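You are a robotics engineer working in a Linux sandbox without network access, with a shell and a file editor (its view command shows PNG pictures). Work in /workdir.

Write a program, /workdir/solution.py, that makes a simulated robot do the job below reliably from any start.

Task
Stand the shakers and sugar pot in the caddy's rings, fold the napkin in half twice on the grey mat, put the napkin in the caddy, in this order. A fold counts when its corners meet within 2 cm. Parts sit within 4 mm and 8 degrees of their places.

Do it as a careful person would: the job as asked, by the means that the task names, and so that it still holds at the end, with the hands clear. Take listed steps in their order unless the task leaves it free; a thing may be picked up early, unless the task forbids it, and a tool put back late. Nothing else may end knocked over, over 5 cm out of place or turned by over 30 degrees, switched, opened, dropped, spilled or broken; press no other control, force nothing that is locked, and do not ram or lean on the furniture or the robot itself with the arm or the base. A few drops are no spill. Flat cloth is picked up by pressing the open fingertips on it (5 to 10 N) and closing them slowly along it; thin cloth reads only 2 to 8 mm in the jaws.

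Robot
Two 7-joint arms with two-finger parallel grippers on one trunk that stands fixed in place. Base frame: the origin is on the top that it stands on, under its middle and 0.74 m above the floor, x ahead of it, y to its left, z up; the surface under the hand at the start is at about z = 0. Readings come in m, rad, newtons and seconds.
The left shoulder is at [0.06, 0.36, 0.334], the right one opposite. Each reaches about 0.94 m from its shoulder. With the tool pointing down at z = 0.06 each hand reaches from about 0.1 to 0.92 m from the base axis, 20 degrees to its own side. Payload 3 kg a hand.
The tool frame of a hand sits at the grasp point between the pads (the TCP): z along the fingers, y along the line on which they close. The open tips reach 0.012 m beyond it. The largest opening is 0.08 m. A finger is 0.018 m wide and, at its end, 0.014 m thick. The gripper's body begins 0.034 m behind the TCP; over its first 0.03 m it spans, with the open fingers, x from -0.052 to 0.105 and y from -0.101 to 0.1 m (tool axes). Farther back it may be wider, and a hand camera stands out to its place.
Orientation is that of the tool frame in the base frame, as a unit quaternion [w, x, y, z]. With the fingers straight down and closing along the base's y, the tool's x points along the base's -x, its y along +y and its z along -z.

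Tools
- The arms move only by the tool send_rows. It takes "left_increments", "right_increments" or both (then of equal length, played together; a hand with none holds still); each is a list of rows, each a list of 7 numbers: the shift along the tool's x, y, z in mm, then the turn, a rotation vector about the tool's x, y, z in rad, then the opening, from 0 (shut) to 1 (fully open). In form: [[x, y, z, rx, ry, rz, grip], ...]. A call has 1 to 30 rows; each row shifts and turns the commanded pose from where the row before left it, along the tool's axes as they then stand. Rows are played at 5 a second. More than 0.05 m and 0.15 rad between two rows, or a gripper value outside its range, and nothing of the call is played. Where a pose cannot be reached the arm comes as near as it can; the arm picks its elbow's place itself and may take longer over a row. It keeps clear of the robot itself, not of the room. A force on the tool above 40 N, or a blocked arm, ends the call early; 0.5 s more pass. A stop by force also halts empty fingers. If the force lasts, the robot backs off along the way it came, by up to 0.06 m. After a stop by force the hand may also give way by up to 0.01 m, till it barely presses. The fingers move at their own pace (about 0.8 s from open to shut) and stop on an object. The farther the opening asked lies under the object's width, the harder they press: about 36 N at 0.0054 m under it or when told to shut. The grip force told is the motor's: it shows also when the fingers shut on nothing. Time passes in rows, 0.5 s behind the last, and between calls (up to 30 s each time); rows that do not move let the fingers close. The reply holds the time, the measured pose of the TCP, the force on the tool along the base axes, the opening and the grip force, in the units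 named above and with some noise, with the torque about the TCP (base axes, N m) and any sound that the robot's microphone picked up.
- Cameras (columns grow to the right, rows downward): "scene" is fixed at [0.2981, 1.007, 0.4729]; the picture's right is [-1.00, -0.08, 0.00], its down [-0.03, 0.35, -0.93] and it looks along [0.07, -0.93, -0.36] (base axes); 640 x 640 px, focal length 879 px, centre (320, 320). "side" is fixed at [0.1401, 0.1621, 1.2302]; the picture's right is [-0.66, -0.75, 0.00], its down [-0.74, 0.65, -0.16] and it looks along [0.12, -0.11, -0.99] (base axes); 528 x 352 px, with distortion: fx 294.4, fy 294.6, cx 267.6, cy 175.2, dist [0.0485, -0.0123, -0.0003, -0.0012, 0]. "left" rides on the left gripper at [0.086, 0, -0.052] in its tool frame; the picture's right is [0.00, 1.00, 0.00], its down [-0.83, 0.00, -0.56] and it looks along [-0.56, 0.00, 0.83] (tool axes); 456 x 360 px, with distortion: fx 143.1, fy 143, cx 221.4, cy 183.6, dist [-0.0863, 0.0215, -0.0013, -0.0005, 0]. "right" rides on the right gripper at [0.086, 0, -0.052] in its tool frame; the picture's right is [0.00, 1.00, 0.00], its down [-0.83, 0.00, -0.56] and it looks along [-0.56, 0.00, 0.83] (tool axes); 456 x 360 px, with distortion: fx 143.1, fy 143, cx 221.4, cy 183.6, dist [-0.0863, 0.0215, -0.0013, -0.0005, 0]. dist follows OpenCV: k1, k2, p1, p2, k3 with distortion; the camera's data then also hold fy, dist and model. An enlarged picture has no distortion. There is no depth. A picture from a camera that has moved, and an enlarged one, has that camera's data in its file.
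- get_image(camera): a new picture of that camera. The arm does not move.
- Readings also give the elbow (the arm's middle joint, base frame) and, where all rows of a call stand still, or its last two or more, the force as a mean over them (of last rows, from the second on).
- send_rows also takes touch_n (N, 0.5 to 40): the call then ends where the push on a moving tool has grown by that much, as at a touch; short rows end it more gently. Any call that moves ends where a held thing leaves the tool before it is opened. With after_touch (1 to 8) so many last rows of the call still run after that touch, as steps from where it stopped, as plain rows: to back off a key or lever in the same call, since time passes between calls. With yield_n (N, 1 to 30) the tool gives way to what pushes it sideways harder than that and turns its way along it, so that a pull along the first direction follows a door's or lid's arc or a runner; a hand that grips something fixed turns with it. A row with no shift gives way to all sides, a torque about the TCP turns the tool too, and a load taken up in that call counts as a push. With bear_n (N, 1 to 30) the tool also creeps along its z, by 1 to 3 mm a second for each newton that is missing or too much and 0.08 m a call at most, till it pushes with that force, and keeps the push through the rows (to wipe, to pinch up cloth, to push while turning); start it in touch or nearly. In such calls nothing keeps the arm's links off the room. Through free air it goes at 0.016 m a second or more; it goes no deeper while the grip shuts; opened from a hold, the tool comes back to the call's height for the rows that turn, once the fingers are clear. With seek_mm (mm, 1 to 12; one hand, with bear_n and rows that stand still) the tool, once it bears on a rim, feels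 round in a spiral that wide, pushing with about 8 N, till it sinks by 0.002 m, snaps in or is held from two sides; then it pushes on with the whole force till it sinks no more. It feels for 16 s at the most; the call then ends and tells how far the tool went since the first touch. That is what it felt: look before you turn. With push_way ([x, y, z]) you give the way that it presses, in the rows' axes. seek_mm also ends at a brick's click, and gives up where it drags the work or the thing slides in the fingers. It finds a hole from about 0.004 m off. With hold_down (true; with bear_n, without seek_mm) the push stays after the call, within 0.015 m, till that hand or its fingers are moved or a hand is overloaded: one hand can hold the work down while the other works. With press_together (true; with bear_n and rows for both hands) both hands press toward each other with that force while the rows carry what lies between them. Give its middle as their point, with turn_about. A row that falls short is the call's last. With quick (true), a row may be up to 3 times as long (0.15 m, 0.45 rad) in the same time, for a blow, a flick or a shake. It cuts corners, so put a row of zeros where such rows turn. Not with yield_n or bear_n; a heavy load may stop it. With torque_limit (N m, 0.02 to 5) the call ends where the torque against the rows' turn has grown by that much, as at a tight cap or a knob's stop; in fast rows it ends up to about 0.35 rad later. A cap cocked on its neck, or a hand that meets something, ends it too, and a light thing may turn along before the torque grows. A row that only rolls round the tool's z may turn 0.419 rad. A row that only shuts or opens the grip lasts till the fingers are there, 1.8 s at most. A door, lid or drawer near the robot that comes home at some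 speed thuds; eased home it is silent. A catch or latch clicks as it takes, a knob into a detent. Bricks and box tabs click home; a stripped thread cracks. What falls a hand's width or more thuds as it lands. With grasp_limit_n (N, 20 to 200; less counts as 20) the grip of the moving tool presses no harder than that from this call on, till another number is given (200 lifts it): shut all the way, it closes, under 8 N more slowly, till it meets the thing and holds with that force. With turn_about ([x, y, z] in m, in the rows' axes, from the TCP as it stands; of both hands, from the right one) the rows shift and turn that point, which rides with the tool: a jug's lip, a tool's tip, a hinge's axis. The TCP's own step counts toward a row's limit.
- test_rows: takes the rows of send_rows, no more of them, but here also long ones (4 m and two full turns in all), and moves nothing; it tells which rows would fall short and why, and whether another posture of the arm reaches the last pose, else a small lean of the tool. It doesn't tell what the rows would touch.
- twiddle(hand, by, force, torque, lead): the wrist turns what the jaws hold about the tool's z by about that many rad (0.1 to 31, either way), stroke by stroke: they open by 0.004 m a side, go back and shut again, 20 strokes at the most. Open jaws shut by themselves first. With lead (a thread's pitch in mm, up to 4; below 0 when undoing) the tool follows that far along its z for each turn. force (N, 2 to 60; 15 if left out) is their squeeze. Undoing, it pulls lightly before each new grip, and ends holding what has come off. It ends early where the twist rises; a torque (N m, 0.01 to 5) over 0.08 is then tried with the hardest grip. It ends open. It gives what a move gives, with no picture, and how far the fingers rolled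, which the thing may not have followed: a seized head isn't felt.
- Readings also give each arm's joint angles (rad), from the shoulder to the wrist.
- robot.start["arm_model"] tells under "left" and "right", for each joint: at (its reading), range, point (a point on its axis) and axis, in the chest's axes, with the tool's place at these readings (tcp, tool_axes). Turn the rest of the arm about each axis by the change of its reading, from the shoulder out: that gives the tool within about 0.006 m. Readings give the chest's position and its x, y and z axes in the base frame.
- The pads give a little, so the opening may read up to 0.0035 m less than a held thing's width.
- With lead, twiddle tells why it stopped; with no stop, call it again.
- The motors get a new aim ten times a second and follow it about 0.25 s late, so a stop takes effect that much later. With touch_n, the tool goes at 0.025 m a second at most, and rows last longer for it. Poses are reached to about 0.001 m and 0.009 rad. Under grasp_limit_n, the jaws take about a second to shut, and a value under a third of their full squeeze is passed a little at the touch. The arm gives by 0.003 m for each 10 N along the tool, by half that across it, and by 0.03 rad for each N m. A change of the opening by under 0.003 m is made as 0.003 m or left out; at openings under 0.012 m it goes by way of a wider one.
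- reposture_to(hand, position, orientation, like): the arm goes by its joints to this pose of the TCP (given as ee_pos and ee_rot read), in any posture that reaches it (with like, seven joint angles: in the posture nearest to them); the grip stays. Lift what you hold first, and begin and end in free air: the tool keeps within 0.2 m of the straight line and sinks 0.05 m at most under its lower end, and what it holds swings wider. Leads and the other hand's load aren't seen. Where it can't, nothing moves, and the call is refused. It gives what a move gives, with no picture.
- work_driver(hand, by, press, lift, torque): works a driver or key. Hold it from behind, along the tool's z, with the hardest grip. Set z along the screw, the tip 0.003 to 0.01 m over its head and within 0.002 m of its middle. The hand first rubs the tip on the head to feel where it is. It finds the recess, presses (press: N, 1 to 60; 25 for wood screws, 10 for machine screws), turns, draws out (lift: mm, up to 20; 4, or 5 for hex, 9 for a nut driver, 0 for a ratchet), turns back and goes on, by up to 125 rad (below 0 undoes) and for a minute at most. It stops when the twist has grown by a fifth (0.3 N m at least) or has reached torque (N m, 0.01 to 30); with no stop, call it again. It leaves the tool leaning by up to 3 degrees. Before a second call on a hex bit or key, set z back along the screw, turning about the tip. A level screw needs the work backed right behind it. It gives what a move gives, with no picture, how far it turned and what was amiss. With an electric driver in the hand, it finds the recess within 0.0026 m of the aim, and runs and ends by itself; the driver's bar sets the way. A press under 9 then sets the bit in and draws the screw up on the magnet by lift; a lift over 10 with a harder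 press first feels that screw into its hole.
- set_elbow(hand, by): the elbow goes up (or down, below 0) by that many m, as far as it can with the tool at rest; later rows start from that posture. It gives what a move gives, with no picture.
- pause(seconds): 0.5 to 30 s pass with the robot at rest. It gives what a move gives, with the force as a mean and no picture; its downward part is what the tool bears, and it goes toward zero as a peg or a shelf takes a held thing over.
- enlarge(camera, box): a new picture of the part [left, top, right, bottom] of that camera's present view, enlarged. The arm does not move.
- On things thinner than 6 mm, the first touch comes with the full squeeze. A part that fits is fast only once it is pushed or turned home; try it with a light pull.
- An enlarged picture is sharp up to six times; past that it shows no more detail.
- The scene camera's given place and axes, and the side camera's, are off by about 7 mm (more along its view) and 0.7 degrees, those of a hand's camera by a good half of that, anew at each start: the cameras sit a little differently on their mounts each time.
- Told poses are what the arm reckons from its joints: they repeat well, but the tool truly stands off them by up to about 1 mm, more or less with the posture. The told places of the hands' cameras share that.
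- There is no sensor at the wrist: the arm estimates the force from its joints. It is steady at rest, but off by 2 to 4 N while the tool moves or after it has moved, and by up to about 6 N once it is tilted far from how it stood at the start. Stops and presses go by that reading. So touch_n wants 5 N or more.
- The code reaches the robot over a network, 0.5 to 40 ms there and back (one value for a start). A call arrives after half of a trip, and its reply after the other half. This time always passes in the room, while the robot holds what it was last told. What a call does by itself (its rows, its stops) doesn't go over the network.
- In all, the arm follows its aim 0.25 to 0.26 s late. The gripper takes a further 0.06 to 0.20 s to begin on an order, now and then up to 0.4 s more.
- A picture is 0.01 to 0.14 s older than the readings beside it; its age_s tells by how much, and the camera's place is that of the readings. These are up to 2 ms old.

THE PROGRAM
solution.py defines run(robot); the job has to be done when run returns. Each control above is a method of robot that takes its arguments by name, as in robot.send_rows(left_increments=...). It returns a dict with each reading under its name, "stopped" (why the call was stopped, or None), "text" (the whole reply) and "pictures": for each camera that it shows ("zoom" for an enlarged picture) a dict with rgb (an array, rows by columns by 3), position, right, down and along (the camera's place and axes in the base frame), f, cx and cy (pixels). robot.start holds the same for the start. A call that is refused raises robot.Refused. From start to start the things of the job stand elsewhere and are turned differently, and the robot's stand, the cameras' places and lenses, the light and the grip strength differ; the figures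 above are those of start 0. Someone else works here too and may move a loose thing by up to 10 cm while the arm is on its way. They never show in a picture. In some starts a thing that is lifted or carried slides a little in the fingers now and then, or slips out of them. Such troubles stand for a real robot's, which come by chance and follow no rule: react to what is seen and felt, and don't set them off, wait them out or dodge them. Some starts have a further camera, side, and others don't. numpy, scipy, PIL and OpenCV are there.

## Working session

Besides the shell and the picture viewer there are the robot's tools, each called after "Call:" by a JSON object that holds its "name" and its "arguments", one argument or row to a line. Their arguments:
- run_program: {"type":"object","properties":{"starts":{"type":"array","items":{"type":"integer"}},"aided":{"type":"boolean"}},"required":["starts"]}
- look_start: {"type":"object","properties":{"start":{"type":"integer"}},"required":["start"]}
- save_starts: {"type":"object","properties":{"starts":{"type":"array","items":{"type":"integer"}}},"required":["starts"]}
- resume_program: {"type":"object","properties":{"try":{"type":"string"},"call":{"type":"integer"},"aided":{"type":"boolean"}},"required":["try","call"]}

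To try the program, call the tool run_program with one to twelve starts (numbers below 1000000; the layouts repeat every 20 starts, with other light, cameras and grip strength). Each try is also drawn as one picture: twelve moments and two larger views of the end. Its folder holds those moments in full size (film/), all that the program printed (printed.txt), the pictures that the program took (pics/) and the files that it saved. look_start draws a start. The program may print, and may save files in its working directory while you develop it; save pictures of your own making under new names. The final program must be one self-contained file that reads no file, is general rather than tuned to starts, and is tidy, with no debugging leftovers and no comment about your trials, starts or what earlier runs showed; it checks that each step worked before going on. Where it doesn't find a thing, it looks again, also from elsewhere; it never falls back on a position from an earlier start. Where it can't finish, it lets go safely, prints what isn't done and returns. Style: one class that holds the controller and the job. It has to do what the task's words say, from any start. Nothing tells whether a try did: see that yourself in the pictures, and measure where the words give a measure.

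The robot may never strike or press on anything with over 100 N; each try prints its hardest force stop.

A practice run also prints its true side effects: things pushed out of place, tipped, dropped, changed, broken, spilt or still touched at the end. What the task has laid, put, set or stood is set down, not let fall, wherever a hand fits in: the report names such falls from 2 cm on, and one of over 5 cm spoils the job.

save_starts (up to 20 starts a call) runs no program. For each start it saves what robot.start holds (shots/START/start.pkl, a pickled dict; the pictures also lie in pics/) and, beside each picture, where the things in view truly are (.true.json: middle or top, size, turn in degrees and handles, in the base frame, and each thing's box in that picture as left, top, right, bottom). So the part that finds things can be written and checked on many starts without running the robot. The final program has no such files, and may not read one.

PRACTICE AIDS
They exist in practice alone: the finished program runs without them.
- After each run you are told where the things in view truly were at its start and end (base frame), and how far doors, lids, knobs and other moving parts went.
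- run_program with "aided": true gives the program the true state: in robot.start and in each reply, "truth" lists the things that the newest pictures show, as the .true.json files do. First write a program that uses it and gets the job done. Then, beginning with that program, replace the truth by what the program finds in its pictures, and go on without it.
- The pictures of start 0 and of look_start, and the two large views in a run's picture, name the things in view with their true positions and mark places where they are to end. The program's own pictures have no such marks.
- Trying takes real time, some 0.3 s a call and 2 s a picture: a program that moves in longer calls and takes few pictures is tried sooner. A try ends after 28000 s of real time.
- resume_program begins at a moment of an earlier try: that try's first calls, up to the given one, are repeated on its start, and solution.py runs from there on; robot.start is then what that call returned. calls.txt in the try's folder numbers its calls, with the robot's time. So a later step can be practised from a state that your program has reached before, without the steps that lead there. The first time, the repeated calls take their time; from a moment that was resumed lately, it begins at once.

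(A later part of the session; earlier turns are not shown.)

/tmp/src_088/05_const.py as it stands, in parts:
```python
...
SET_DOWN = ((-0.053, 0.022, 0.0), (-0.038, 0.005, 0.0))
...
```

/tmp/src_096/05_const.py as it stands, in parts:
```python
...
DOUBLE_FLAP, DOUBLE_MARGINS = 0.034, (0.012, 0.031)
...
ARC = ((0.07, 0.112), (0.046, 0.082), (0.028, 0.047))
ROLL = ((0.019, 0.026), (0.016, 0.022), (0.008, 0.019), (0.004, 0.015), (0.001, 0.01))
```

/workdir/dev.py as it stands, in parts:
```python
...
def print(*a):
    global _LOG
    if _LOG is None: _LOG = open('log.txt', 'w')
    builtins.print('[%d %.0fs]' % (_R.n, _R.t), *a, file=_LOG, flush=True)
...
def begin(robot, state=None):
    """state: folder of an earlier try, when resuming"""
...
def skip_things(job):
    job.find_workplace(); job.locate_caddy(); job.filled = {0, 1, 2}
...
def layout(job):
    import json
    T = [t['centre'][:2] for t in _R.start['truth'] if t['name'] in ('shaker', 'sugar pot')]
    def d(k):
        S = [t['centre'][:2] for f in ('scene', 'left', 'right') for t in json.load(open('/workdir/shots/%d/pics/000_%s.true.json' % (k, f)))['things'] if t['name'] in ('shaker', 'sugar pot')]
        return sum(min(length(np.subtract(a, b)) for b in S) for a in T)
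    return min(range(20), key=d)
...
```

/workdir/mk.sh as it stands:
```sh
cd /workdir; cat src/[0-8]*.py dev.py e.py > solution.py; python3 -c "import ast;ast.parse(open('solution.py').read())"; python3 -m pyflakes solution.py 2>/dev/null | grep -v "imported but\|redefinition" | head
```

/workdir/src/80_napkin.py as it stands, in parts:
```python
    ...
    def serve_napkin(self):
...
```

```bash
cd /workdir; cat st.py s3.py s4.py s5.py k5.py rv.py; cat src/30_things.py | head -5; nproc
```

```text
# st.py run: one line per start: pinch 1 (corner-tcp L,R) | fold 1 (B-A, C-D) | pinch 2 | fold 2 (B,C,D - A) | tray
import sys,glob,re,ast,numpy as np
f=lambda v:'(%d %d %d)'%tuple(np.round(v))
for d in sorted(glob.glob(f'/workdir/runs/{sys.argv[1]}'+'*'),key=lambda d:(d[:17],int(d.split('start')[1]))):
    L=open(d+'/log.txt').read().split('\n'); E=[]; s=d[23:]; tcp=None
    for l in L:
        m=re.search(r'K (\w+) (\[\[.*\]\])',l)
        if m: E.append((m.group(1),np.array(ast.literal_eval(m.group(2))),tcp))
        if '] tcp ' in l: tcp=np.array(ast.literal_eval(l.split('tcp ')[1]))*1000
        if '] VAR' in l: s+=' '+re.sub(r'0\.0|[(), ]+',' ',l.split('VAR')[1]).replace('  ',' ').strip()+':'
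    tags=[e[0] for e in E]; s+=' n%d'%tags.count('seen0')
    if 'seen1' in tags:
        i=len(tags)-1-tags[::-1].index('seen1'); h=max(j for j in range(i) if tags[j]=='held'); K,T=E[h][1:]
        B=np.argmin(np.linalg.norm(K-T[0],axis=1)); C=np.argmin(np.linalg.norm(K-T[1],axis=1)); A,D=sorted(set(range(4))-{B,C},key=lambda j:E[i][1][j,0])[:2]
        if '-p' in sys.argv: s+=' p'+f(K[B]-T[0])+f(K[C]-T[1])
        K=E[i][1]; s+=' F1'+f(K[B]-K[A])+f(K[C]-K[D])
        for t,K,T in E[i+1:]:
            sp=np.linalg.norm(K[:,None]-K,axis=2).max()
            if t=='held' and '-p' in sys.argv and sp>200: s+=' p'+f(K[C]-T[1])+f(K[D]-T[1])
            if t=='seen2': s+=' |'+''.join(f(K[j]-K[A]) for j in (B,C,D))+' %d'%sp
    tr=[l.split('Trouble:')[1][:60] for l in L if 'Trouble' in l]
    print(s,*(['T%d'%len(tr),tr[-1]] if tr else []))
# s3.py runs: fold 1: B,C relative to aim; pinch widths; relative to 'at' when laid / free / smoothed / end
import sys,glob,re,ast,numpy as np
f=lambda v:'(%s)'%' '.join('%d'%x for x in np.round(v))
for d in sorted(sum([glob.glob(f'/workdir/runs/{a}*') for a in sys.argv[1:]],[]),key=lambda d:(d[:17],int(d.split('start')[1]))):
    L=open(d+'/log.txt').read().split('\n'); E=[]
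    for l in L:
        m=re.search(r'K (\w+) (\[\[.*\]\])',l)
        if m: E.append((m.group(1),np.array(ast.literal_eval(m.group(2)))))
        for t in ('at','aim'):
            if '] w %s '%t in l: E.append((t,np.array([float(x) for x in re.findall(r'-?\d+\.',l.split('w '+t)[1])]).reshape(-1,2)))
        if '] w pinch' in l: E.append(('w',np.array(ast.literal_eval(l.split('w pinch ')[1]))*1000))
    tags=[e[0] for e in E]
    if 'seen1' not in tags: continue
    i=tags.index('seen1'); last=lambda t:[e[1] for e in E[:i] if e[0]==t][-1]
    K=last('aimed'); aim=last('aim'); at=last('at'); ids=[np.argmin(np.linalg.norm(K[:,:2]-a,axis=1)) for a in aim]; s=d[14:17]+' %2s'%d[23:]
    for h in (0,1):
        c=ids[h]; s+=' |%d aim%s w%.1f '%(c,f((K[c]-[*aim[h],0])[:2]),last('w')[h] if len(last('w'))>1 else 0)+''.join(f(k[c]-[*at[h],0]) for k in ([last('laid'),last('free'),last('smoothed')] if h else [last('free')])+[E[i][1]])
    print(s)
# s4.py runs: transfer: corners A,B,C,D relative to the right TCP at each sub-step
import sys,glob,re,ast,numpy as np
f=lambda v:'(%s)'%' '.join('%d'%x for x in np.round(v))
for d in sorted(sum([glob.glob(f'/workdir/runs/{a}*') for a in sys.argv[1:]],[]),key=lambda d:(d[:17],int(d.split('start')[1]))):
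    L=open(d+'/log.txt').read().split('\n'); E=[]
    for l in L:
        m=re.search(r'K (\w+) (\[\[.*\]\])',l)
        if m: E.append((m.group(1),np.array(ast.literal_eval(m.group(2)))))
        if '] tcp ' in l: E.append(('tcp',np.array(ast.literal_eval(l.split('tcp ')[1]))[1]*1000))
        if '] w pinch' in l or '] press' in l: E.append(('txt',l.split(']',1)[1]))
    tags=[e[0] for e in E]
    if 'air' not in tags: continue
    i=tags.index('seen2'); K=[e[1] for e in E[:i] if e[0]=='aimed'][-1]; o=np.argsort(K[:,0]); K1=[e[1] for e in E[:tags.index('seen1')] if e[0]=='mid'][-1]
    A,B=sorted(o[:2],key=lambda k:K1[k,2]); D,C=sorted(o[2:],key=lambda k:K1[k,2]); o=[A,B,C,D]
    print(d[14:],*[re.sub(r'-?\d\.\d+(e-\d+)?',lambda m:'%.1f'%(float(m.group())*(1000 if abs(float(m.group()))<.05 else 1)),e[1].replace('np.float64','')) for e in E[i:] if e[0]=='txt'])
    T=None
    for j in range(i+1,len(E)):
        t,K=E[j]
        if t in('txt','tcp'): continue
        near=[E[k][1] for k in ((j+1,j+2,j+3,j-1) if t!='held' else (j-1,)) if k<len(E) and E[k][0]=='tcp']
        if near: T=near[0]
        print('   %-5s'%t,*[f(K[c]-[T[0],T[1],0 if t not in('air',) else T[2]]) for c in o],'%d'%np.linalg.norm(K[:,None]-K,axis=2).max())
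# s5.py runs: fold 2 sub-steps: A,B,C,D relative to the aimed near corner ('w at' of right hand)
import sys,glob,re,ast,numpy as np
f=lambda v:'(%s)'%' '.join('%d'%x for x in np.round(v))
for d in sorted(sum([glob.glob(f'/workdir/runs/{a}*') for a in sys.argv[1:]],[]),key=lambda d:(d[:17],int(d.split('start')[1]))):
    L=open(d+'/log.txt').read().split('\n'); E=[]
    for l in L:
        m=re.search(r'K (\w+) (\[\[.*\]\])',l)
        if m: E.append((m.group(1),np.array(ast.literal_eval(m.group(2)))))
        for t in ('at','aim'):
            if '] w %s '%t in l: E.append((t,np.array([float(x) for x in re.findall(r'-?\d+\.',l.split('w '+t)[1])]).reshape(-1,2)))
        if '] w pinch' in l or '] w pin ' in l or '] w lay' in l: E.append(('txt',l.split('] w',1)[1]))
    tags=[e[0] for e in E]
    if 'seen2' not in tags: continue
    i=tags.index('seen2'); s=tags.index('seen1'); last=lambda t:[e[1] for e in E[:i] if e[0]==t][-1]
    K=last('aimed'); o=np.argsort(K[:,0]); K1=[e[1] for e in E[:s] if e[0]=='mid'][-1]
    A,B=sorted(o[:2],key=lambda k:K1[k,2]); D,C=sorted(o[2:],key=lambda k:K1[k,2]); at=np.r_[last('at')[-1],0]; aim=last('aim')
    print(d[14:],'aim',*map(f,aim),'at',*map(f,last('at')),'C,D-aim',f(K[C]-[*aim[-1],0]),f(K[D]-[*aim[-1],0]),'A',f(K[A]),*[re.sub(r'-?\d+\.\d+(e-\d+)?',lambda m:'%.1f'%(float(m.group())*(1000 if abs(float(m.group()))<.05 else 1)),re.sub(r'np.float64|[()\[\],]','',e[1])) for e in E[s:i] if e[0]=='txt'])
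    print('   ',*[t[:3]+':'+''.join(f(K[c]-at) for c in ((A,) if t in('mid','low') else (A,C,D))) for t,K in E[s:i+1] if t in('mid','low','laid','free','smoothed','seen2')])
# k5.py run [from-tag]: compact trace from the last clean pinch on
import sys,glob,re,ast,numpy as np
pre=sys.argv[1]; first=sys.argv[2] if len(sys.argv)>2 else 'KEEP'; last=sys.argv[3] if len(sys.argv)>3 else 'zzz'
for d in sorted(glob.glob(f'/workdir/runs/{pre}')):
    print(d[14:]); on=False
    for l in open(d+'/log.txt'):
        on=on or first in l
        if not on: continue
        m=re.search(r'K (\w+) (\[\[.*\]\])',l)
        if m:
            K=np.array(ast.literal_eval(m.group(2))); print(' %-5s'%m.group(1),*['(%d %d %d)'%tuple(k) for k in K])
        elif re.search(r'\] (aim|press|w |tray|Trouble|STOP)|>>|Error',l):
            t=re.sub(r'np.float64|array|[()\[\]]','',l.split(']',1)[-1].strip()); t=re.sub(r'-?0\.\d{4,}|-?\d\.\d+e-\d+',lambda m:'%.1f'%(float(m.group())*1000),t); print('   ',re.sub(r' +',' ',t).replace('.,',',').replace('. ',' ')[:130])
        if last in l: break
from lib import *
import re
# rv.py cols size tag[:k] runs... : raw picture logged just before the k-th (default last) line 'K tag'
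cols,size=int(sys.argv[1]),int(sys.argv[2]); ims=[]
for run in sorted(sum([glob.glob('/workdir/runs/'+a) for a in sys.argv[4:]],[]),key=lambda d:(d[:17],int(d.split('start')[1]))):
    run=run.split('/')[-1]; L=open(f'/workdir/runs/{run}/log.txt').read().split('\n')
    for spec in sys.argv[3].split(','):
        tag,k,back=(spec.split(':')+['-1','1'][len(spec.split(':'))-1:])
        idx=[i for i,l in enumerate(L) if 'K '+tag in l]
        if not idx: ims.append(np.zeros((9,9,3),np.uint8)); continue
        n=[int(re.match(r'\[(\d+)',l).group(1)) for l in L[:idx[int(k)]] if '   pic ' in l][-int(back)]
        v=P(run,n); im=np.uint8(v['rgb']).copy()
        m=cloth_mask(v); ys,xs=np.nonzero(largest_blob(m))
        for t in v['picture'].get('truth') or []:
            if t['name']=='napkin':
                for j,p in enumerate(project(v,np.array(t['own_corners']))): cv2.circle(im,tuple(np.int32(np.clip(p,-999,9999))),max(2,im.shape[0]//150),[(255,0,255),(255,0,0),(0,0,255),(0,160,0)][j],-1)
        if len(xs): im=im[max(0,ys.min()-12):ys.max()+12,max(0,xs.min()-12):xs.max()+12]
        s=size/max(im.shape[:2]); im=cv2.resize(im,None,fx=s,fy=s,interpolation=cv2.INTER_AREA)
        cv2.putText(im,run[9:]+':%d'%n,(3,12),0,.45,(255,255,255)); ims.append(im)
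save(ims,cols)


# ---------------------------------------------------------------- the caddy, the shakers and the pot

def tints(view, blur=1.0):
2
```

```bash
cd /workdir; cp -r src /tmp/src_100; cat > e.py <<'E'
PICS = False; LAST = 3
@guarded
def run(robot):
    global FOLD_MARGINS, DOUBLE_FLAP, DOUBLE_MARGINS, TRANSFER, BIAS1, BIAS2, PIN, SET_DOWN, LANDING, SPEED, SLIDE, DRAG_MARGIN
    job = begin(robot); k = [0, 2, 3, 4, 5, 6, 7, 8, 9, 10, 11, 12].index(layout(job))
    BIAS1 = {"left": (.008, -.005), "right": (-.022, 0.0)}; BIAS2 = {"left": (.013, .001), "right": (.010, -.001)}
    FOLD_MARGINS = (.04, .04); PIN = .0015; DOUBLE_FLAP = .036; DOUBLE_MARGINS = (.012, .032)
    LANDING = [(*x, 0.0) for x in ARC + ROLL]
    SPEED = .0045; SLIDE, DRAG_MARGIN = [(0, .06), (1, .025)][k % 2]
    TRANSFER = (.018, .022, .005, .08); SET_DOWN = (.01, .015, .002); print("VAR", SLIDE, DRAG_MARGIN)
    skip_things(job); job.serve_napkin()
E
sh mk.sh
```

```text
(no output)
```

Call:
{"name": "run_program", "arguments": {
  "starts": [0,2,3,4,5,6,7,8,9,10,11,12],
  "aided": true
}}

```text
start 0: the program ran to its end; ended at 261 s after 127 calls; force stops 0; side effects: none; picture: runs/101_start0/film.png
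truly, at the start (base frame, m): shaker middle [0.137, 0.21, 0.037], turned 102.0 degrees; shaker middle [0.464, 0.287, 0.037], turned 108.0 degrees; sugar pot middle [0.249, 0.316, 0.037], turned 91.0 degrees; napkin middle [0.276, 0.108, 0.014], its own corners [[0.219, 0.187, 0.001], [0.19, 0.031, 0.001], [0.351, 0.022, 0.001], [0.353, 0.205, 0.001]], 30% lying open; grey mat top [0.4, -0.285, 0.0], turned 90.0 degrees; caddy top [0.575, 0.125, 0.005], turned 90.0 degrees; caddy middle [0.544, 0.125, 0.013], turned 90.0 degrees
truly, at the end (base frame, m): shaker middle [0.137, 0.21, 0.037], turned 102.0 degrees; shaker middle [0.464, 0.287, 0.037], turned 108.0 degrees; sugar pot middle [0.249, 0.316, 0.037], turned 91.0 degrees; napkin middle [0.58, 0.124, 0.012], its own corners [[0.515, 0.048, 0.006], [0.514, 0.052, 0.007], [0.504, 0.057, 0.01], [0.534, 0.035, 0.006]], 21% lying open; grey mat top [0.4, -0.285, 0.0], turned 90.0 degrees; caddy top [0.575, 0.125, 0.005], turned 90.0 degrees; caddy middle [0.544, 0.125, 0.013], turned 90.0 degrees

start 2: the program ran to its end; ended at 218 s after 105 calls; force stops 0; side effects: none; picture: runs/101_start2/film.png
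truly, at the start (base frame, m): shaker middle [0.093, 0.122, 0.037], turned 121.0 degrees; shaker middle [0.362, 0.236, 0.037], turned 91.0 degrees; sugar pot middle [0.284, 0.255, 0.037], turned 125.0 degrees; napkin middle [0.276, 0.108, 0.014], its own corners [[0.219, 0.187, 0.001], [0.19, 0.031, 0.001], [0.351, 0.022, 0.001], [0.353, 0.205, 0.001]], 30% lying open; grey mat top [0.4, -0.285, 0.0], turned 90.0 degrees; caddy top [0.575, 0.125, 0.005], turned 90.0 degrees; caddy middle [0.544, 0.125, 0.013], turned 90.0 degrees
truly, at the end (base frame, m): shaker middle [0.093, 0.122, 0.037], turned 121.0 degrees; shaker middle [0.362, 0.236, 0.037], turned 91.0 degrees; sugar pot middle [0.284, 0.255, 0.037], turned 125.0 degrees; napkin middle [0.49, -0.208, 0.005], its own corners [[0.417, -0.286, 0.001], [0.419, -0.282, 0.002], [0.385, -0.28, 0.001], [0.408, -0.284, 0.012]], 28% lying open; grey mat top [0.4, -0.285, 0.0], turned 90.0 degrees; caddy top [0.575, 0.125, 0.005], turned 90.0 degrees; caddy middle [0.544, 0.125, 0.013], turned 90.0 degrees
EXC RuntimeError: the napkin isn't where it was

start 3: the program ran to its end; ended at 283 s after 136 calls; force stops 0; side effects: none; picture: runs/101_start3/film.png
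truly, at the start (base frame, m): shaker middle [0.132, 0.166, 0.037], turned 78.0 degrees; shaker middle [0.346, 0.255, 0.037], turned 122.0 degrees; sugar pot middle [0.369, 0.358, 0.037], turned 122.0 degrees; napkin middle [0.276, 0.108, 0.014], its own corners [[0.219, 0.187, 0.001], [0.19, 0.031, 0.001], [0.351, 0.022, 0.001], [0.353, 0.205, 0.001]], 30% lying open; grey mat top [0.4, -0.285, 0.0], turned 90.0 degrees; caddy top [0.575, 0.125, 0.005], turned 90.0 degrees; caddy middle [0.544, 0.125, 0.013], turned 90.0 degrees
truly, at the end (base frame, m): shaker middle [0.132, 0.166, 0.037], turned 78.0 degrees; shaker middle [0.346, 0.255, 0.037], turned 122.0 degrees; sugar pot middle [0.369, 0.358, 0.037], turned 122.0 degrees; napkin middle [0.583, 0.13, 0.012], its own corners [[0.528, 0.056, 0.006], [0.533, 0.056, 0.007], [0.517, 0.053, 0.009], [0.53, 0.049, 0.011]], 20% lying open; grey mat top [0.4, -0.285, 0.0], turned 90.0 degrees; caddy top [0.575, 0.125, 0.005], turned 90.0 degrees; caddy middle [0.544, 0.125, 0.013], turned 90.0 degrees

start 4: the program ran to its end; ended at 266 s after 125 calls; force stops 0; side effects: none; picture: runs/101_start4/film.png
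truly, at the start (base frame, m): shaker middle [0.144, 0.21, 0.037], turned 123.0 degrees; shaker middle [0.272, 0.238, 0.037], turned 83.0 degrees; sugar pot middle [0.324, 0.335, 0.037], turned 128.0 degrees; napkin middle [0.276, 0.108, 0.014], its own corners [[0.219, 0.187, 0.001], [0.19, 0.031, 0.001], [0.351, 0.022, 0.001], [0.353, 0.205, 0.001]], 30% lying open; grey mat top [0.4, -0.285, 0.0], turned 90.0 degrees; caddy top [0.575, 0.125, 0.005], turned 90.0 degrees; caddy middle [0.544, 0.125, 0.013], turned 90.0 degrees
truly, at the end (base frame, m): shaker middle [0.144, 0.21, 0.037], turned 123.0 degrees; shaker middle [0.272, 0.238, 0.037], turned 83.0 degrees; sugar pot middle [0.324, 0.335, 0.037], turned 128.0 degrees; napkin middle [0.567, 0.129, 0.016], its own corners [[0.529, 0.048, 0.006], [0.526, 0.051, 0.006], [0.528, 0.041, 0.006], [0.537, 0.035, 0.006]], 19% lying open; grey mat top [0.4, -0.285, 0.0], turned 90.0 degrees; caddy top [0.575, 0.125, 0.005], turned 90.0 degrees; caddy middle [0.544, 0.125, 0.013], turned 90.0 degrees

start 5: the program ran to its end; ended at 262 s after 127 calls; force stops 0; side effects: none; picture: runs/101_start5/film.png
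truly, at the start (base frame, m): shaker middle [0.239, 0.242, 0.037], turned 112.0 degrees; shaker middle [0.349, 0.246, 0.037], turned 105.0 degrees; sugar pot middle [0.331, 0.344, 0.037], turned 70.0 degrees; napkin middle [0.276, 0.108, 0.014], its own corners [[0.219, 0.187, 0.001], [0.19, 0.031, 0.001], [0.351, 0.022, 0.001], [0.353, 0.205, 0.001]], 30% lying open; grey mat top [0.4, -0.285, 0.0], turned 90.0 degrees; caddy top [0.575, 0.125, 0.005], turned 90.0 degrees; caddy middle [0.544, 0.125, 0.013], turned 90.0 degrees
truly, at the end (base frame, m): shaker middle [0.239, 0.242, 0.037], turned 112.0 degrees; shaker middle [0.349, 0.246, 0.037], turned 105.0 degrees; sugar pot middle [0.331, 0.344, 0.037], turned 70.0 degrees; napkin middle [0.579, 0.132, 0.014], its own corners [[0.532, 0.058, 0.006], [0.523, 0.065, 0.006], [0.515, 0.045, 0.006], [0.518, 0.066, 0.01]], 20% lying open; grey mat top [0.4, -0.285, 0.0], turned 90.0 degrees; caddy top [0.575, 0.125, 0.005], turned 90.0 degrees; caddy middle [0.544, 0.125, 0.013], turned 90.0 degrees

start 6: the program ran to its end; ended at 252 s after 123 calls; force stops 1, the hardest at 40 N; side effects: none; picture: runs/101_start6/film.png
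truly, at the start (base frame, m): shaker middle [0.125, 0.162, 0.037], turned 93.0 degrees; shaker middle [0.314, 0.233, 0.037], turned 103.0 degrees; sugar pot middle [0.402, 0.348, 0.037], turned 111.0 degrees; napkin middle [0.276, 0.108, 0.014], its own corners [[0.219, 0.187, 0.001], [0.19, 0.031, 0.001], [0.351, 0.022, 0.001], [0.353, 0.205, 0.001]], 30% lying open; grey mat top [0.4, -0.285, 0.0], turned 90.0 degrees; caddy top [0.575, 0.125, 0.005], turned 90.0 degrees; caddy middle [0.544, 0.125, 0.013], turned 90.0 degrees
truly, at the end (base frame, m): shaker middle [0.125, 0.162, 0.037], turned 93.0 degrees; shaker middle [0.314, 0.233, 0.037], turned 103.0 degrees; sugar pot middle [0.402, 0.348, 0.037], turned 111.0 degrees; napkin middle [0.572, 0.135, 0.016], its own corners [[0.539, 0.057, 0.006], [0.535, 0.063, 0.006], [0.535, 0.051, 0.018], [0.524, 0.061, 0.006]], 17% lying open; grey mat top [0.4, -0.285, 0.0], turned 90.0 degrees; caddy top [0.575, 0.125, 0.005], turned 90.0 degrees; caddy middle [0.544, 0.125, 0.013], turned 90.0 degrees

start 7: the program ran to its end; ended at 273 s after 130 calls; force stops 3, the hardest at 46 N; side effects: none; picture: runs/101_start7/film.png
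truly, at the start (base frame, m): shaker middle [0.125, 0.198, 0.037], turned 65.0 degrees; shaker middle [0.417, 0.291, 0.037], turned 123.0 degrees; sugar pot middle [0.284, 0.267, 0.037], turned 100.0 degrees; napkin middle [0.276, 0.108, 0.014], its own corners [[0.219, 0.187, 0.001], [0.19, 0.031, 0.001], [0.351, 0.022, 0.001], [0.353, 0.205, 0.001]], 30% lying open; grey mat top [0.4, -0.285, 0.0], turned 90.0 degrees; caddy top [0.575, 0.125, 0.005], turned 90.0 degrees; caddy middle [0.544, 0.125, 0.013], turned 90.0 degrees
truly, at the end (base frame, m): shaker middle [0.125, 0.198, 0.037], turned 65.0 degrees; shaker middle [0.417, 0.291, 0.037], turned 123.0 degrees; sugar pot middle [0.284, 0.267, 0.037], turned 100.0 degrees; napkin middle [0.575, 0.146, 0.017], its own corners [[0.592, 0.083, 0.015], [0.588, 0.084, 0.006], [0.555, 0.055, 0.006], [0.543, 0.04, 0.006]], 19% lying open; grey mat top [0.4, -0.285, 0.0], turned 90.0 degrees; caddy top [0.575, 0.125, 0.005], turned 90.0 degrees; caddy middle [0.544, 0.125, 0.013], turned 90.0 degrees

start 8: the program ran to its end; ended at 263 s after 125 calls; force stops 0; side effects: none; picture: runs/101_start8/film.png
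truly, at the start (base frame, m): shaker middle [0.129, 0.158, 0.037], turned 82.0 degrees; shaker middle [0.294, 0.255, 0.037], turned 126.0 degrees; sugar pot middle [0.411, 0.356, 0.037], turned 107.0 degrees; napkin middle [0.276, 0.108, 0.014], its own corners [[0.219, 0.187, 0.001], [0.19, 0.031, 0.001], [0.351, 0.022, 0.001], [0.353, 0.205, 0.001]], 30% lying open; grey mat top [0.4, -0.285, 0.0], turned 90.0 degrees; caddy top [0.575, 0.125, 0.005], turned 90.0 degrees; caddy middle [0.544, 0.125, 0.013], turned 90.0 degrees
truly, at the end (base frame, m): shaker middle [0.129, 0.158, 0.037], turned 82.0 degrees; shaker middle [0.294, 0.255, 0.037], turned 126.0 degrees; sugar pot middle [0.411, 0.356, 0.037], turned 107.0 degrees; napkin middle [0.562, 0.135, 0.017], its own corners [[0.544, 0.047, 0.007], [0.533, 0.053, 0.006], [0.524, 0.034, 0.006], [0.539, 0.034, 0.009]], 17% lying open; grey mat top [0.4, -0.285, 0.0], turned 90.0 degrees; caddy top [0.575, 0.125, 0.005], turned 90.0 degrees; caddy middle [0.544, 0.125, 0.013], turned 90.0 degrees

start 9: the program ran to its end; ended at 258 s after 126 calls; force stops 0; side effects: none; picture: runs/101_start9/film.png
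truly, at the start (base frame, m): shaker middle [0.17, 0.244, 0.037], turned 77.0 degrees; shaker middle [0.234, 0.257, 0.037], turned 87.0 degrees; sugar pot middle [0.266, 0.326, 0.037], turned 115.0 degrees; napkin middle [0.276, 0.108, 0.014], its own corners [[0.219, 0.187, 0.001], [0.19, 0.031, 0.001], [0.351, 0.022, 0.001], [0.353, 0.205, 0.001]], 30% lying open; grey mat top [0.4, -0.285, 0.0], turned 90.0 degrees; caddy top [0.575, 0.125, 0.005], turned 90.0 degrees; caddy middle [0.544, 0.125, 0.013], turned 90.0 degrees
truly, at the end (base frame, m): shaker middle [0.17, 0.244, 0.037], turned 77.0 degrees; shaker middle [0.234, 0.257, 0.037], turned 87.0 degrees; sugar pot middle [0.266, 0.326, 0.037], turned 115.0 degrees; napkin middle [0.584, 0.128, 0.011], its own corners [[0.528, 0.054, 0.006], [0.542, 0.058, 0.007], [0.523, 0.053, 0.007], [0.526, 0.049, 0.009]], 20% lying open; grey mat top [0.4, -0.285, 0.0], turned 90.0 degrees; caddy top [0.575, 0.125, 0.005], turned 90.0 degrees; caddy middle [0.544, 0.125, 0.013], turned 90.0 degrees

start 10: the program ran to its end; ended at 258 s after 124 calls; force stops 0; side effects: none; picture: runs/101_start10/film.png
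truly, at the start (base frame, m): shaker middle [0.123, 0.161, 0.037], turned 78.0 degrees; shaker middle [0.363, 0.246, 0.037], turned 99.0 degrees; sugar pot middle [0.377, 0.341, 0.037], turned 104.0 degrees; napkin middle [0.276, 0.108, 0.014], its own corners [[0.219, 0.187, 0.001], [0.19, 0.031, 0.001], [0.351, 0.022, 0.001], [0.353, 0.205, 0.001]], 30% lying open; grey mat top [0.4, -0.285, 0.0], turned 90.0 degrees; caddy top [0.575, 0.125, 0.005], turned 90.0 degrees; caddy middle [0.544, 0.125, 0.013], turned 90.0 degrees
truly, at the end (base frame, m): shaker middle [0.123, 0.161, 0.037], turned 78.0 degrees; shaker middle [0.363, 0.246, 0.037], turned 99.0 degrees; sugar pot middle [0.377, 0.341, 0.037], turned 104.0 degrees; napkin middle [0.58, 0.127, 0.012], its own corners [[0.524, 0.059, 0.008], [0.525, 0.059, 0.009], [0.515, 0.036, 0.006], [0.522, 0.06, 0.017]], 22% lying open; grey mat top [0.4, -0.285, 0.0], turned 90.0 degrees; caddy top [0.575, 0.125, 0.005], turned 90.0 degrees; caddy middle [0.544, 0.125, 0.013], turned 90.0 degrees

start 11: the program ran to its end; ended at 262 s after 127 calls; force stops 0; side effects: none; picture: runs/101_start11/film.png
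truly, at the start (base frame, m): shaker middle [0.244, 0.311, 0.037], turned 69.0 degrees; shaker middle [0.311, 0.247, 0.037], turned 105.0 degrees; sugar pot middle [0.321, 0.332, 0.037], turned 118.0 degrees; napkin middle [0.276, 0.108, 0.014], its own corners [[0.219, 0.187, 0.001], [0.19, 0.031, 0.001], [0.351, 0.022, 0.001], [0.353, 0.205, 0.001]], 30% lying open; grey mat top [0.4, -0.285, 0.0], turned 90.0 degrees; caddy top [0.575, 0.125, 0.005], turned 90.0 degrees; caddy middle [0.544, 0.125, 0.013], turned 90.0 degrees
truly, at the end (base frame, m): shaker middle [0.244, 0.311, 0.037], turned 69.0 degrees; shaker middle [0.311, 0.247, 0.037], turned 105.0 degrees; sugar pot middle [0.321, 0.332, 0.037], turned 118.0 degrees; napkin middle [0.586, 0.127, 0.012], its own corners [[0.533, 0.027, 0.012], [0.53, 0.035, 0.01], [0.512, 0.048, 0.006], [0.653, 0.186, 0.036]], 21% lying open; grey mat top [0.4, -0.285, 0.0], turned 90.0 degrees; caddy top [0.575, 0.125, 0.005], turned 90.0 degrees; caddy middle [0.544, 0.125, 0.013], turned 90.0 degrees

start 12: the program ran to its end; ended at 265 s after 125 calls; force stops 0; side effects: none; picture: runs/101_start12/film.png
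truly, at the start (base frame, m): shaker middle [0.131, 0.253, 0.037], turned 100.0 degrees; shaker middle [0.294, 0.264, 0.037], turned 99.0 degrees; sugar pot middle [0.385, 0.342, 0.037], turned 108.0 degrees; napkin middle [0.276, 0.108, 0.014], its own corners [[0.219, 0.187, 0.001], [0.19, 0.031, 0.001], [0.351, 0.022, 0.001], [0.353, 0.205, 0.001]], 30% lying open; grey mat top [0.4, -0.285, 0.0], turned 90.0 degrees; caddy top [0.575, 0.125, 0.005], turned 90.0 degrees; caddy middle [0.544, 0.125, 0.013], turned 90.0 degrees
truly, at the end (base frame, m): shaker middle [0.131, 0.253, 0.037], turned 100.0 degrees; shaker middle [0.294, 0.264, 0.037], turned 99.0 degrees; sugar pot middle [0.385, 0.342, 0.037], turned 108.0 degrees; napkin middle [0.579, 0.126, 0.014], its own corners [[0.519, 0.046, 0.008], [0.524, 0.049, 0.01], [0.523, 0.048, 0.014], [0.528, 0.033, 0.007]], 20% lying open; grey mat top [0.4, -0.285, 0.0], turned 90.0 degrees; caddy top [0.575, 0.125, 0.005], turned 90.0 degrees; caddy middle [0.544, 0.125, 0.013], turned 90.0 degrees
```

```bash
cd /workdir; python3 st.py 101; python3 s3.py 101; python3 s5.py 101 | grep -v aim
```

```text
0 0 6: n3 F1(7 0 2)(8 10 -11) |(6 2 1)(-1 15 5)(19 -4 -1) 28 |(-1 4 1)(-11 9 4)(19 -13 0) 37
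2 1 25: n4 F1(5 2 0)(5 1 0) |(2 4 1)(-32 6 0)(-9 2 11) 34 T1  the napkin isn't where it was
3 0 6: n4 F1(17 0 3)(0 3 -1) |(16 0 1)(-8 1 1)(2 -1 8) 24 |(5 0 1)(-11 -3 3)(2 -7 5) 16
4 1 25: n4 F1(3 3 1)(1 1 0) |(2 3 1)(-3 5 10)(8 -8 0) 19 |(-3 3 0)(-1 -7 0)(8 -13 0) 19
5 0 6: n3 F1(2 1 3)(-9 -10 15) |(1 2 1)(-5 -14 10)(1 8 12) 22 |(-9 7 0)(-17 -13 0)(-14 8 4) 21
6 1 25: n4 F1(2 2 0)(-18 -22 -3) |(1 4 1)(-1 -13 4)(0 6 3) 19 |(-4 6 0)(-4 -6 12)(-15 4 0) 19 T1  stopped in row 5 (right hand): the force on the tool passed
7 0 6: n3 F1(3 0 1)(4 8 -3) |(2 2 1)(-18 5 0)(3 -8 0) 24 |(-4 1 -9)(-37 -28 -9)(-49 -43 -9) 65 T3  stopped in row 1 (right hand): the force on the tool passed
8 1 25: n4 F1(3 2 0)(0 6 -5) |(1 4 1)(-21 -2 1)(1 -9 4) 23 |(-11 6 -1)(-20 -13 -1)(-5 -13 2) 23
9 0 6: n3 F1(14 5 3)(-3 -1 2) |(14 4 1)(-11 3 2)(0 1 7) 25 |(14 4 1)(-5 -1 1)(-2 -5 3) 19
10 1 25: n4 F1(-2 4 0)(-10 -14 -7) |(-3 4 0)(-3 -15 2)(1 8 11) 25 |(1 0 1)(-9 -23 -2)(-2 1 9) 27
11 0 6: n3 F1(12 1 2)(-9 -12 0) |(11 2 1)(-7 12 -2)(128 152 10) 198 |(-3 8 -2)(-21 21 -6)(120 159 24) 200
12 1 25: n4 F1(5 2 1)(1 10 -5) |(5 2 1)(-4 8 6)(9 -8 1) 21 |(5 3 2)(4 2 6)(9 -13 -1) 17
101  0 |1 aim(0 0) w2.2 (6 4 20)(11 3 11) |2 aim(1 0) w2.2 (-7 69 8)(-3 30 6)(6 19 4)(6 20 3)
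101  2 |1 aim(1 -2) w2.2 (2 1 16)(5 2 8) |2 aim(1 2) w2.2 (-2 59 7)(2 31 13)(5 11 12)(5 9 10)
101  3 |1 aim(-2 -1) w2.2 (13 -3 16)(14 -2 13) |2 aim(0 -2) w2.2 (-19 48 32)(-8 18 7)(-4 9 9)(-3 10 8)
101  4 |1 aim(1 1) w2.0 (3 4 18)(4 4 9) |2 aim(4 0) w2.0 (-2 63 11)(1 40 14)(0 6 12)(0 9 11)
101  5 |1 aim(-2 1) w2.3 (1 5 16)(-1 5 9) |2 aim(0 3) w2.2 (-8 69 3)(-10 76 3)(-11 -15 22)(-11 -9 24)
101  6 |1 aim(-1 1) w2.2 (3 6 21)(3 2 9) |2 aim(2 1) w2.2 (-5 48 2)(-11 46 2)(-20 -13 6)(-20 -11 9)
101  7 |1 aim(-1 2) w2.1 (2 6 19)(2 5 10) |2 aim(4 1) w2.1 (-1 56 4)(3 31 13)(2 11 11)(6 16 10)
101  8 |1 aim(-3 1) w2.1 (1 6 21)(3 3 9) |2 aim(4 -1) w2.4 (-1 58 9)(1 39 14)(1 16 7)(1 19 7)
101  9 |1 aim(0 0) w1.9 (11 5 15)(14 2 13) |2 aim(4 -1) w2.2 (-11 48 1)(-11 41 6)(-4 12 20)(0 9 13)
101 10 |1 aim(-2 2) w2.3 (-1 7 15)(-2 6 7) |2 aim(2 2) w2.0 (-6 66 3)(-7 57 6)(-10 -22 1)(-9 -19 1)
101 11 |1 aim(0 1) w2.1 (6 5 17)(9 2 13) |2 aim(2 -2) w2.4 (-31 66 36)(-20 45 49)(-10 -9 7)(-9 -7 7)
101 12 |1 aim(0 1) w2.4 (3 8 21)(4 4 10) |2 aim(1 3) w1.9 (-10 74 6)(2 30 10)(2 18 7)(1 21 7)
    mid:(-3 -2 9) lai:(-3 -6 4)(38 16 19)(26 9 22) fre:(-6 -5 4)(4 15 22)(9 6 9) smo:(-5 -3 1)(-6 12 7)(11 -1 3) see:(-2 -2 2)(-3 13 7)(17 -6 1)
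    mid:(-4 -3 8) lai:(-6 -5 3)(42 10 24)(28 8 21) fre:(-6 -6 1)(-36 9 4)(24 0 17) smo:(-4 -4 1)(-36 6 4)(-11 2 12) see:(-1 -2 1)(-33 4 1)(-10 0 12)
    mid:(0 -1 10) lai:(2 -5 5)(34 -3 22)(36 1 18) fre:(0 -5 1)(-8 -3 2)(5 -2 16) smo:(2 -3 1)(-6 -1 2)(5 -2 13) see:(4 -2 1)(-4 -1 2)(6 -3 9)
    mid:(-2 -3 8) lai:(-8 -2 7)(31 4 13)(35 -4 14) fre:(-8 -4 4)(-1 4 16)(12 -9 18) smo:(-7 -4 3)(-7 2 12)(3 -11 1) see:(-5 -2 1)(-8 3 11)(3 -10 1)
    mid:(-1 -4 7) lai:(-2 -5 2)(37 -13 13)(36 10 10) fre:(-1 -5 1)(0 -17 17)(7 9 17) smo:(1 -5 1)(-4 -19 11)(2 4 14) see:(3 -3 1)(-2 -17 11)(4 5 13)
    mid:(0 -2 8) lai:(-1 -4 1)(-6 4 4)(26 17 27) fre:(0 -6 1)(-1 -18 7)(3 11 11) smo:(3 -7 1)(2 -19 6)(5 3 4) see:(5 -6 1)(4 -19 5)(5 0 4)
    mid:(-1 -1 9) lai:(-2 -3 2)(34 1 15)(39 -5 14) fre:(-4 -3 1)(-21 5 5)(11 -10 19) smo:(-2 -3 1)(-19 2 1)(1 -11 4) see:(1 -2 1)(-17 3 1)(4 -10 1)
    mid:(-1 -2 9) lai:(-1 -5 1)(34 -1 14)(40 -9 14) fre:(-1 -5 1)(-19 -1 1)(14 -12 18) smo:(3 -12 1)(-17 -14 2)(4 -21 6) see:(6 -10 1)(-15 -12 2)(7 -19 5)
    mid:(0 -6 10) lai:(0 -13 6)(36 -2 26)(39 1 20) fre:(1 -14 1)(-10 -10 5)(3 -10 12) smo:(2 -11 1)(-9 -8 3)(3 -9 9) see:(5 -9 1)(-6 -6 3)(5 -8 8)
    mid:(2 -1 7) lai:(2 -2 4)(17 -18 34)(35 8 13) fre:(2 -3 1)(-2 -19 6)(12 7 18) smo:(3 -3 1)(0 -19 2)(4 5 13) see:(5 -1 1)(2 -16 3)(6 7 12)
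    mid:(-1 -7 11) lai:(0 -10 10)(30 3 33)(129 141 23) fre:(0 -9 10)(-6 2 9)(130 140 23) smo:(2 -8 10)(-5 3 9)(129 144 20) see:(4 -6 10)(-3 6 8)(132 146 20)
    mid:(-3 -3 8) lai:(-11 -3 4)(35 3 14)(40 -6 18) fre:(-11 -4 1)(-6 3 16)(7 -12 15) smo:(-8 -6 1)(-12 3 7)(2 -14 5) see:(-5 -5 1)(-9 3 7)(4 -13 2)
```

```bash
cd /workdir; cat > e.py <<'E'
PICS = False; LAST = 1
@guarded
def run(robot):
    global FOLD_MARGINS, DOUBLE_FLAP, DOUBLE_MARGINS, TRANSFER, BIAS1, BIAS2, PIN, SET_DOWN, LANDING, SPEED, SLIDE, DRAG_MARGIN
    job = begin(robot); k = [0, 2, 3, 4, 5, 6, 7, 8, 9, 10, 11, 12].index(layout(job))
    BIAS1 = {"left": (.008, -.013), "right": (-.010, 0.010)}; BIAS2 = {"left": (.013, .001), "right": (.010, -.001)}
    FOLD_MARGINS = (.04, [.012, .021, .0305][k % 3]); PIN = .0015; DOUBLE_FLAP = .036; DOUBLE_MARGINS = (.012, .032)
    LANDING = [(*x, 0.0) for x in ARC + ROLL]
    SPEED = .0045; SLIDE, DRAG_MARGIN = 1, .025
    TRANSFER = (.018, .022, .005, .08); SET_DOWN = (.01, .015, .002); print("VAR", FOLD_MARGINS)
    skip_things(job); job.serve_napkin()
E
sh mk.sh
```

```text
(no output)
```

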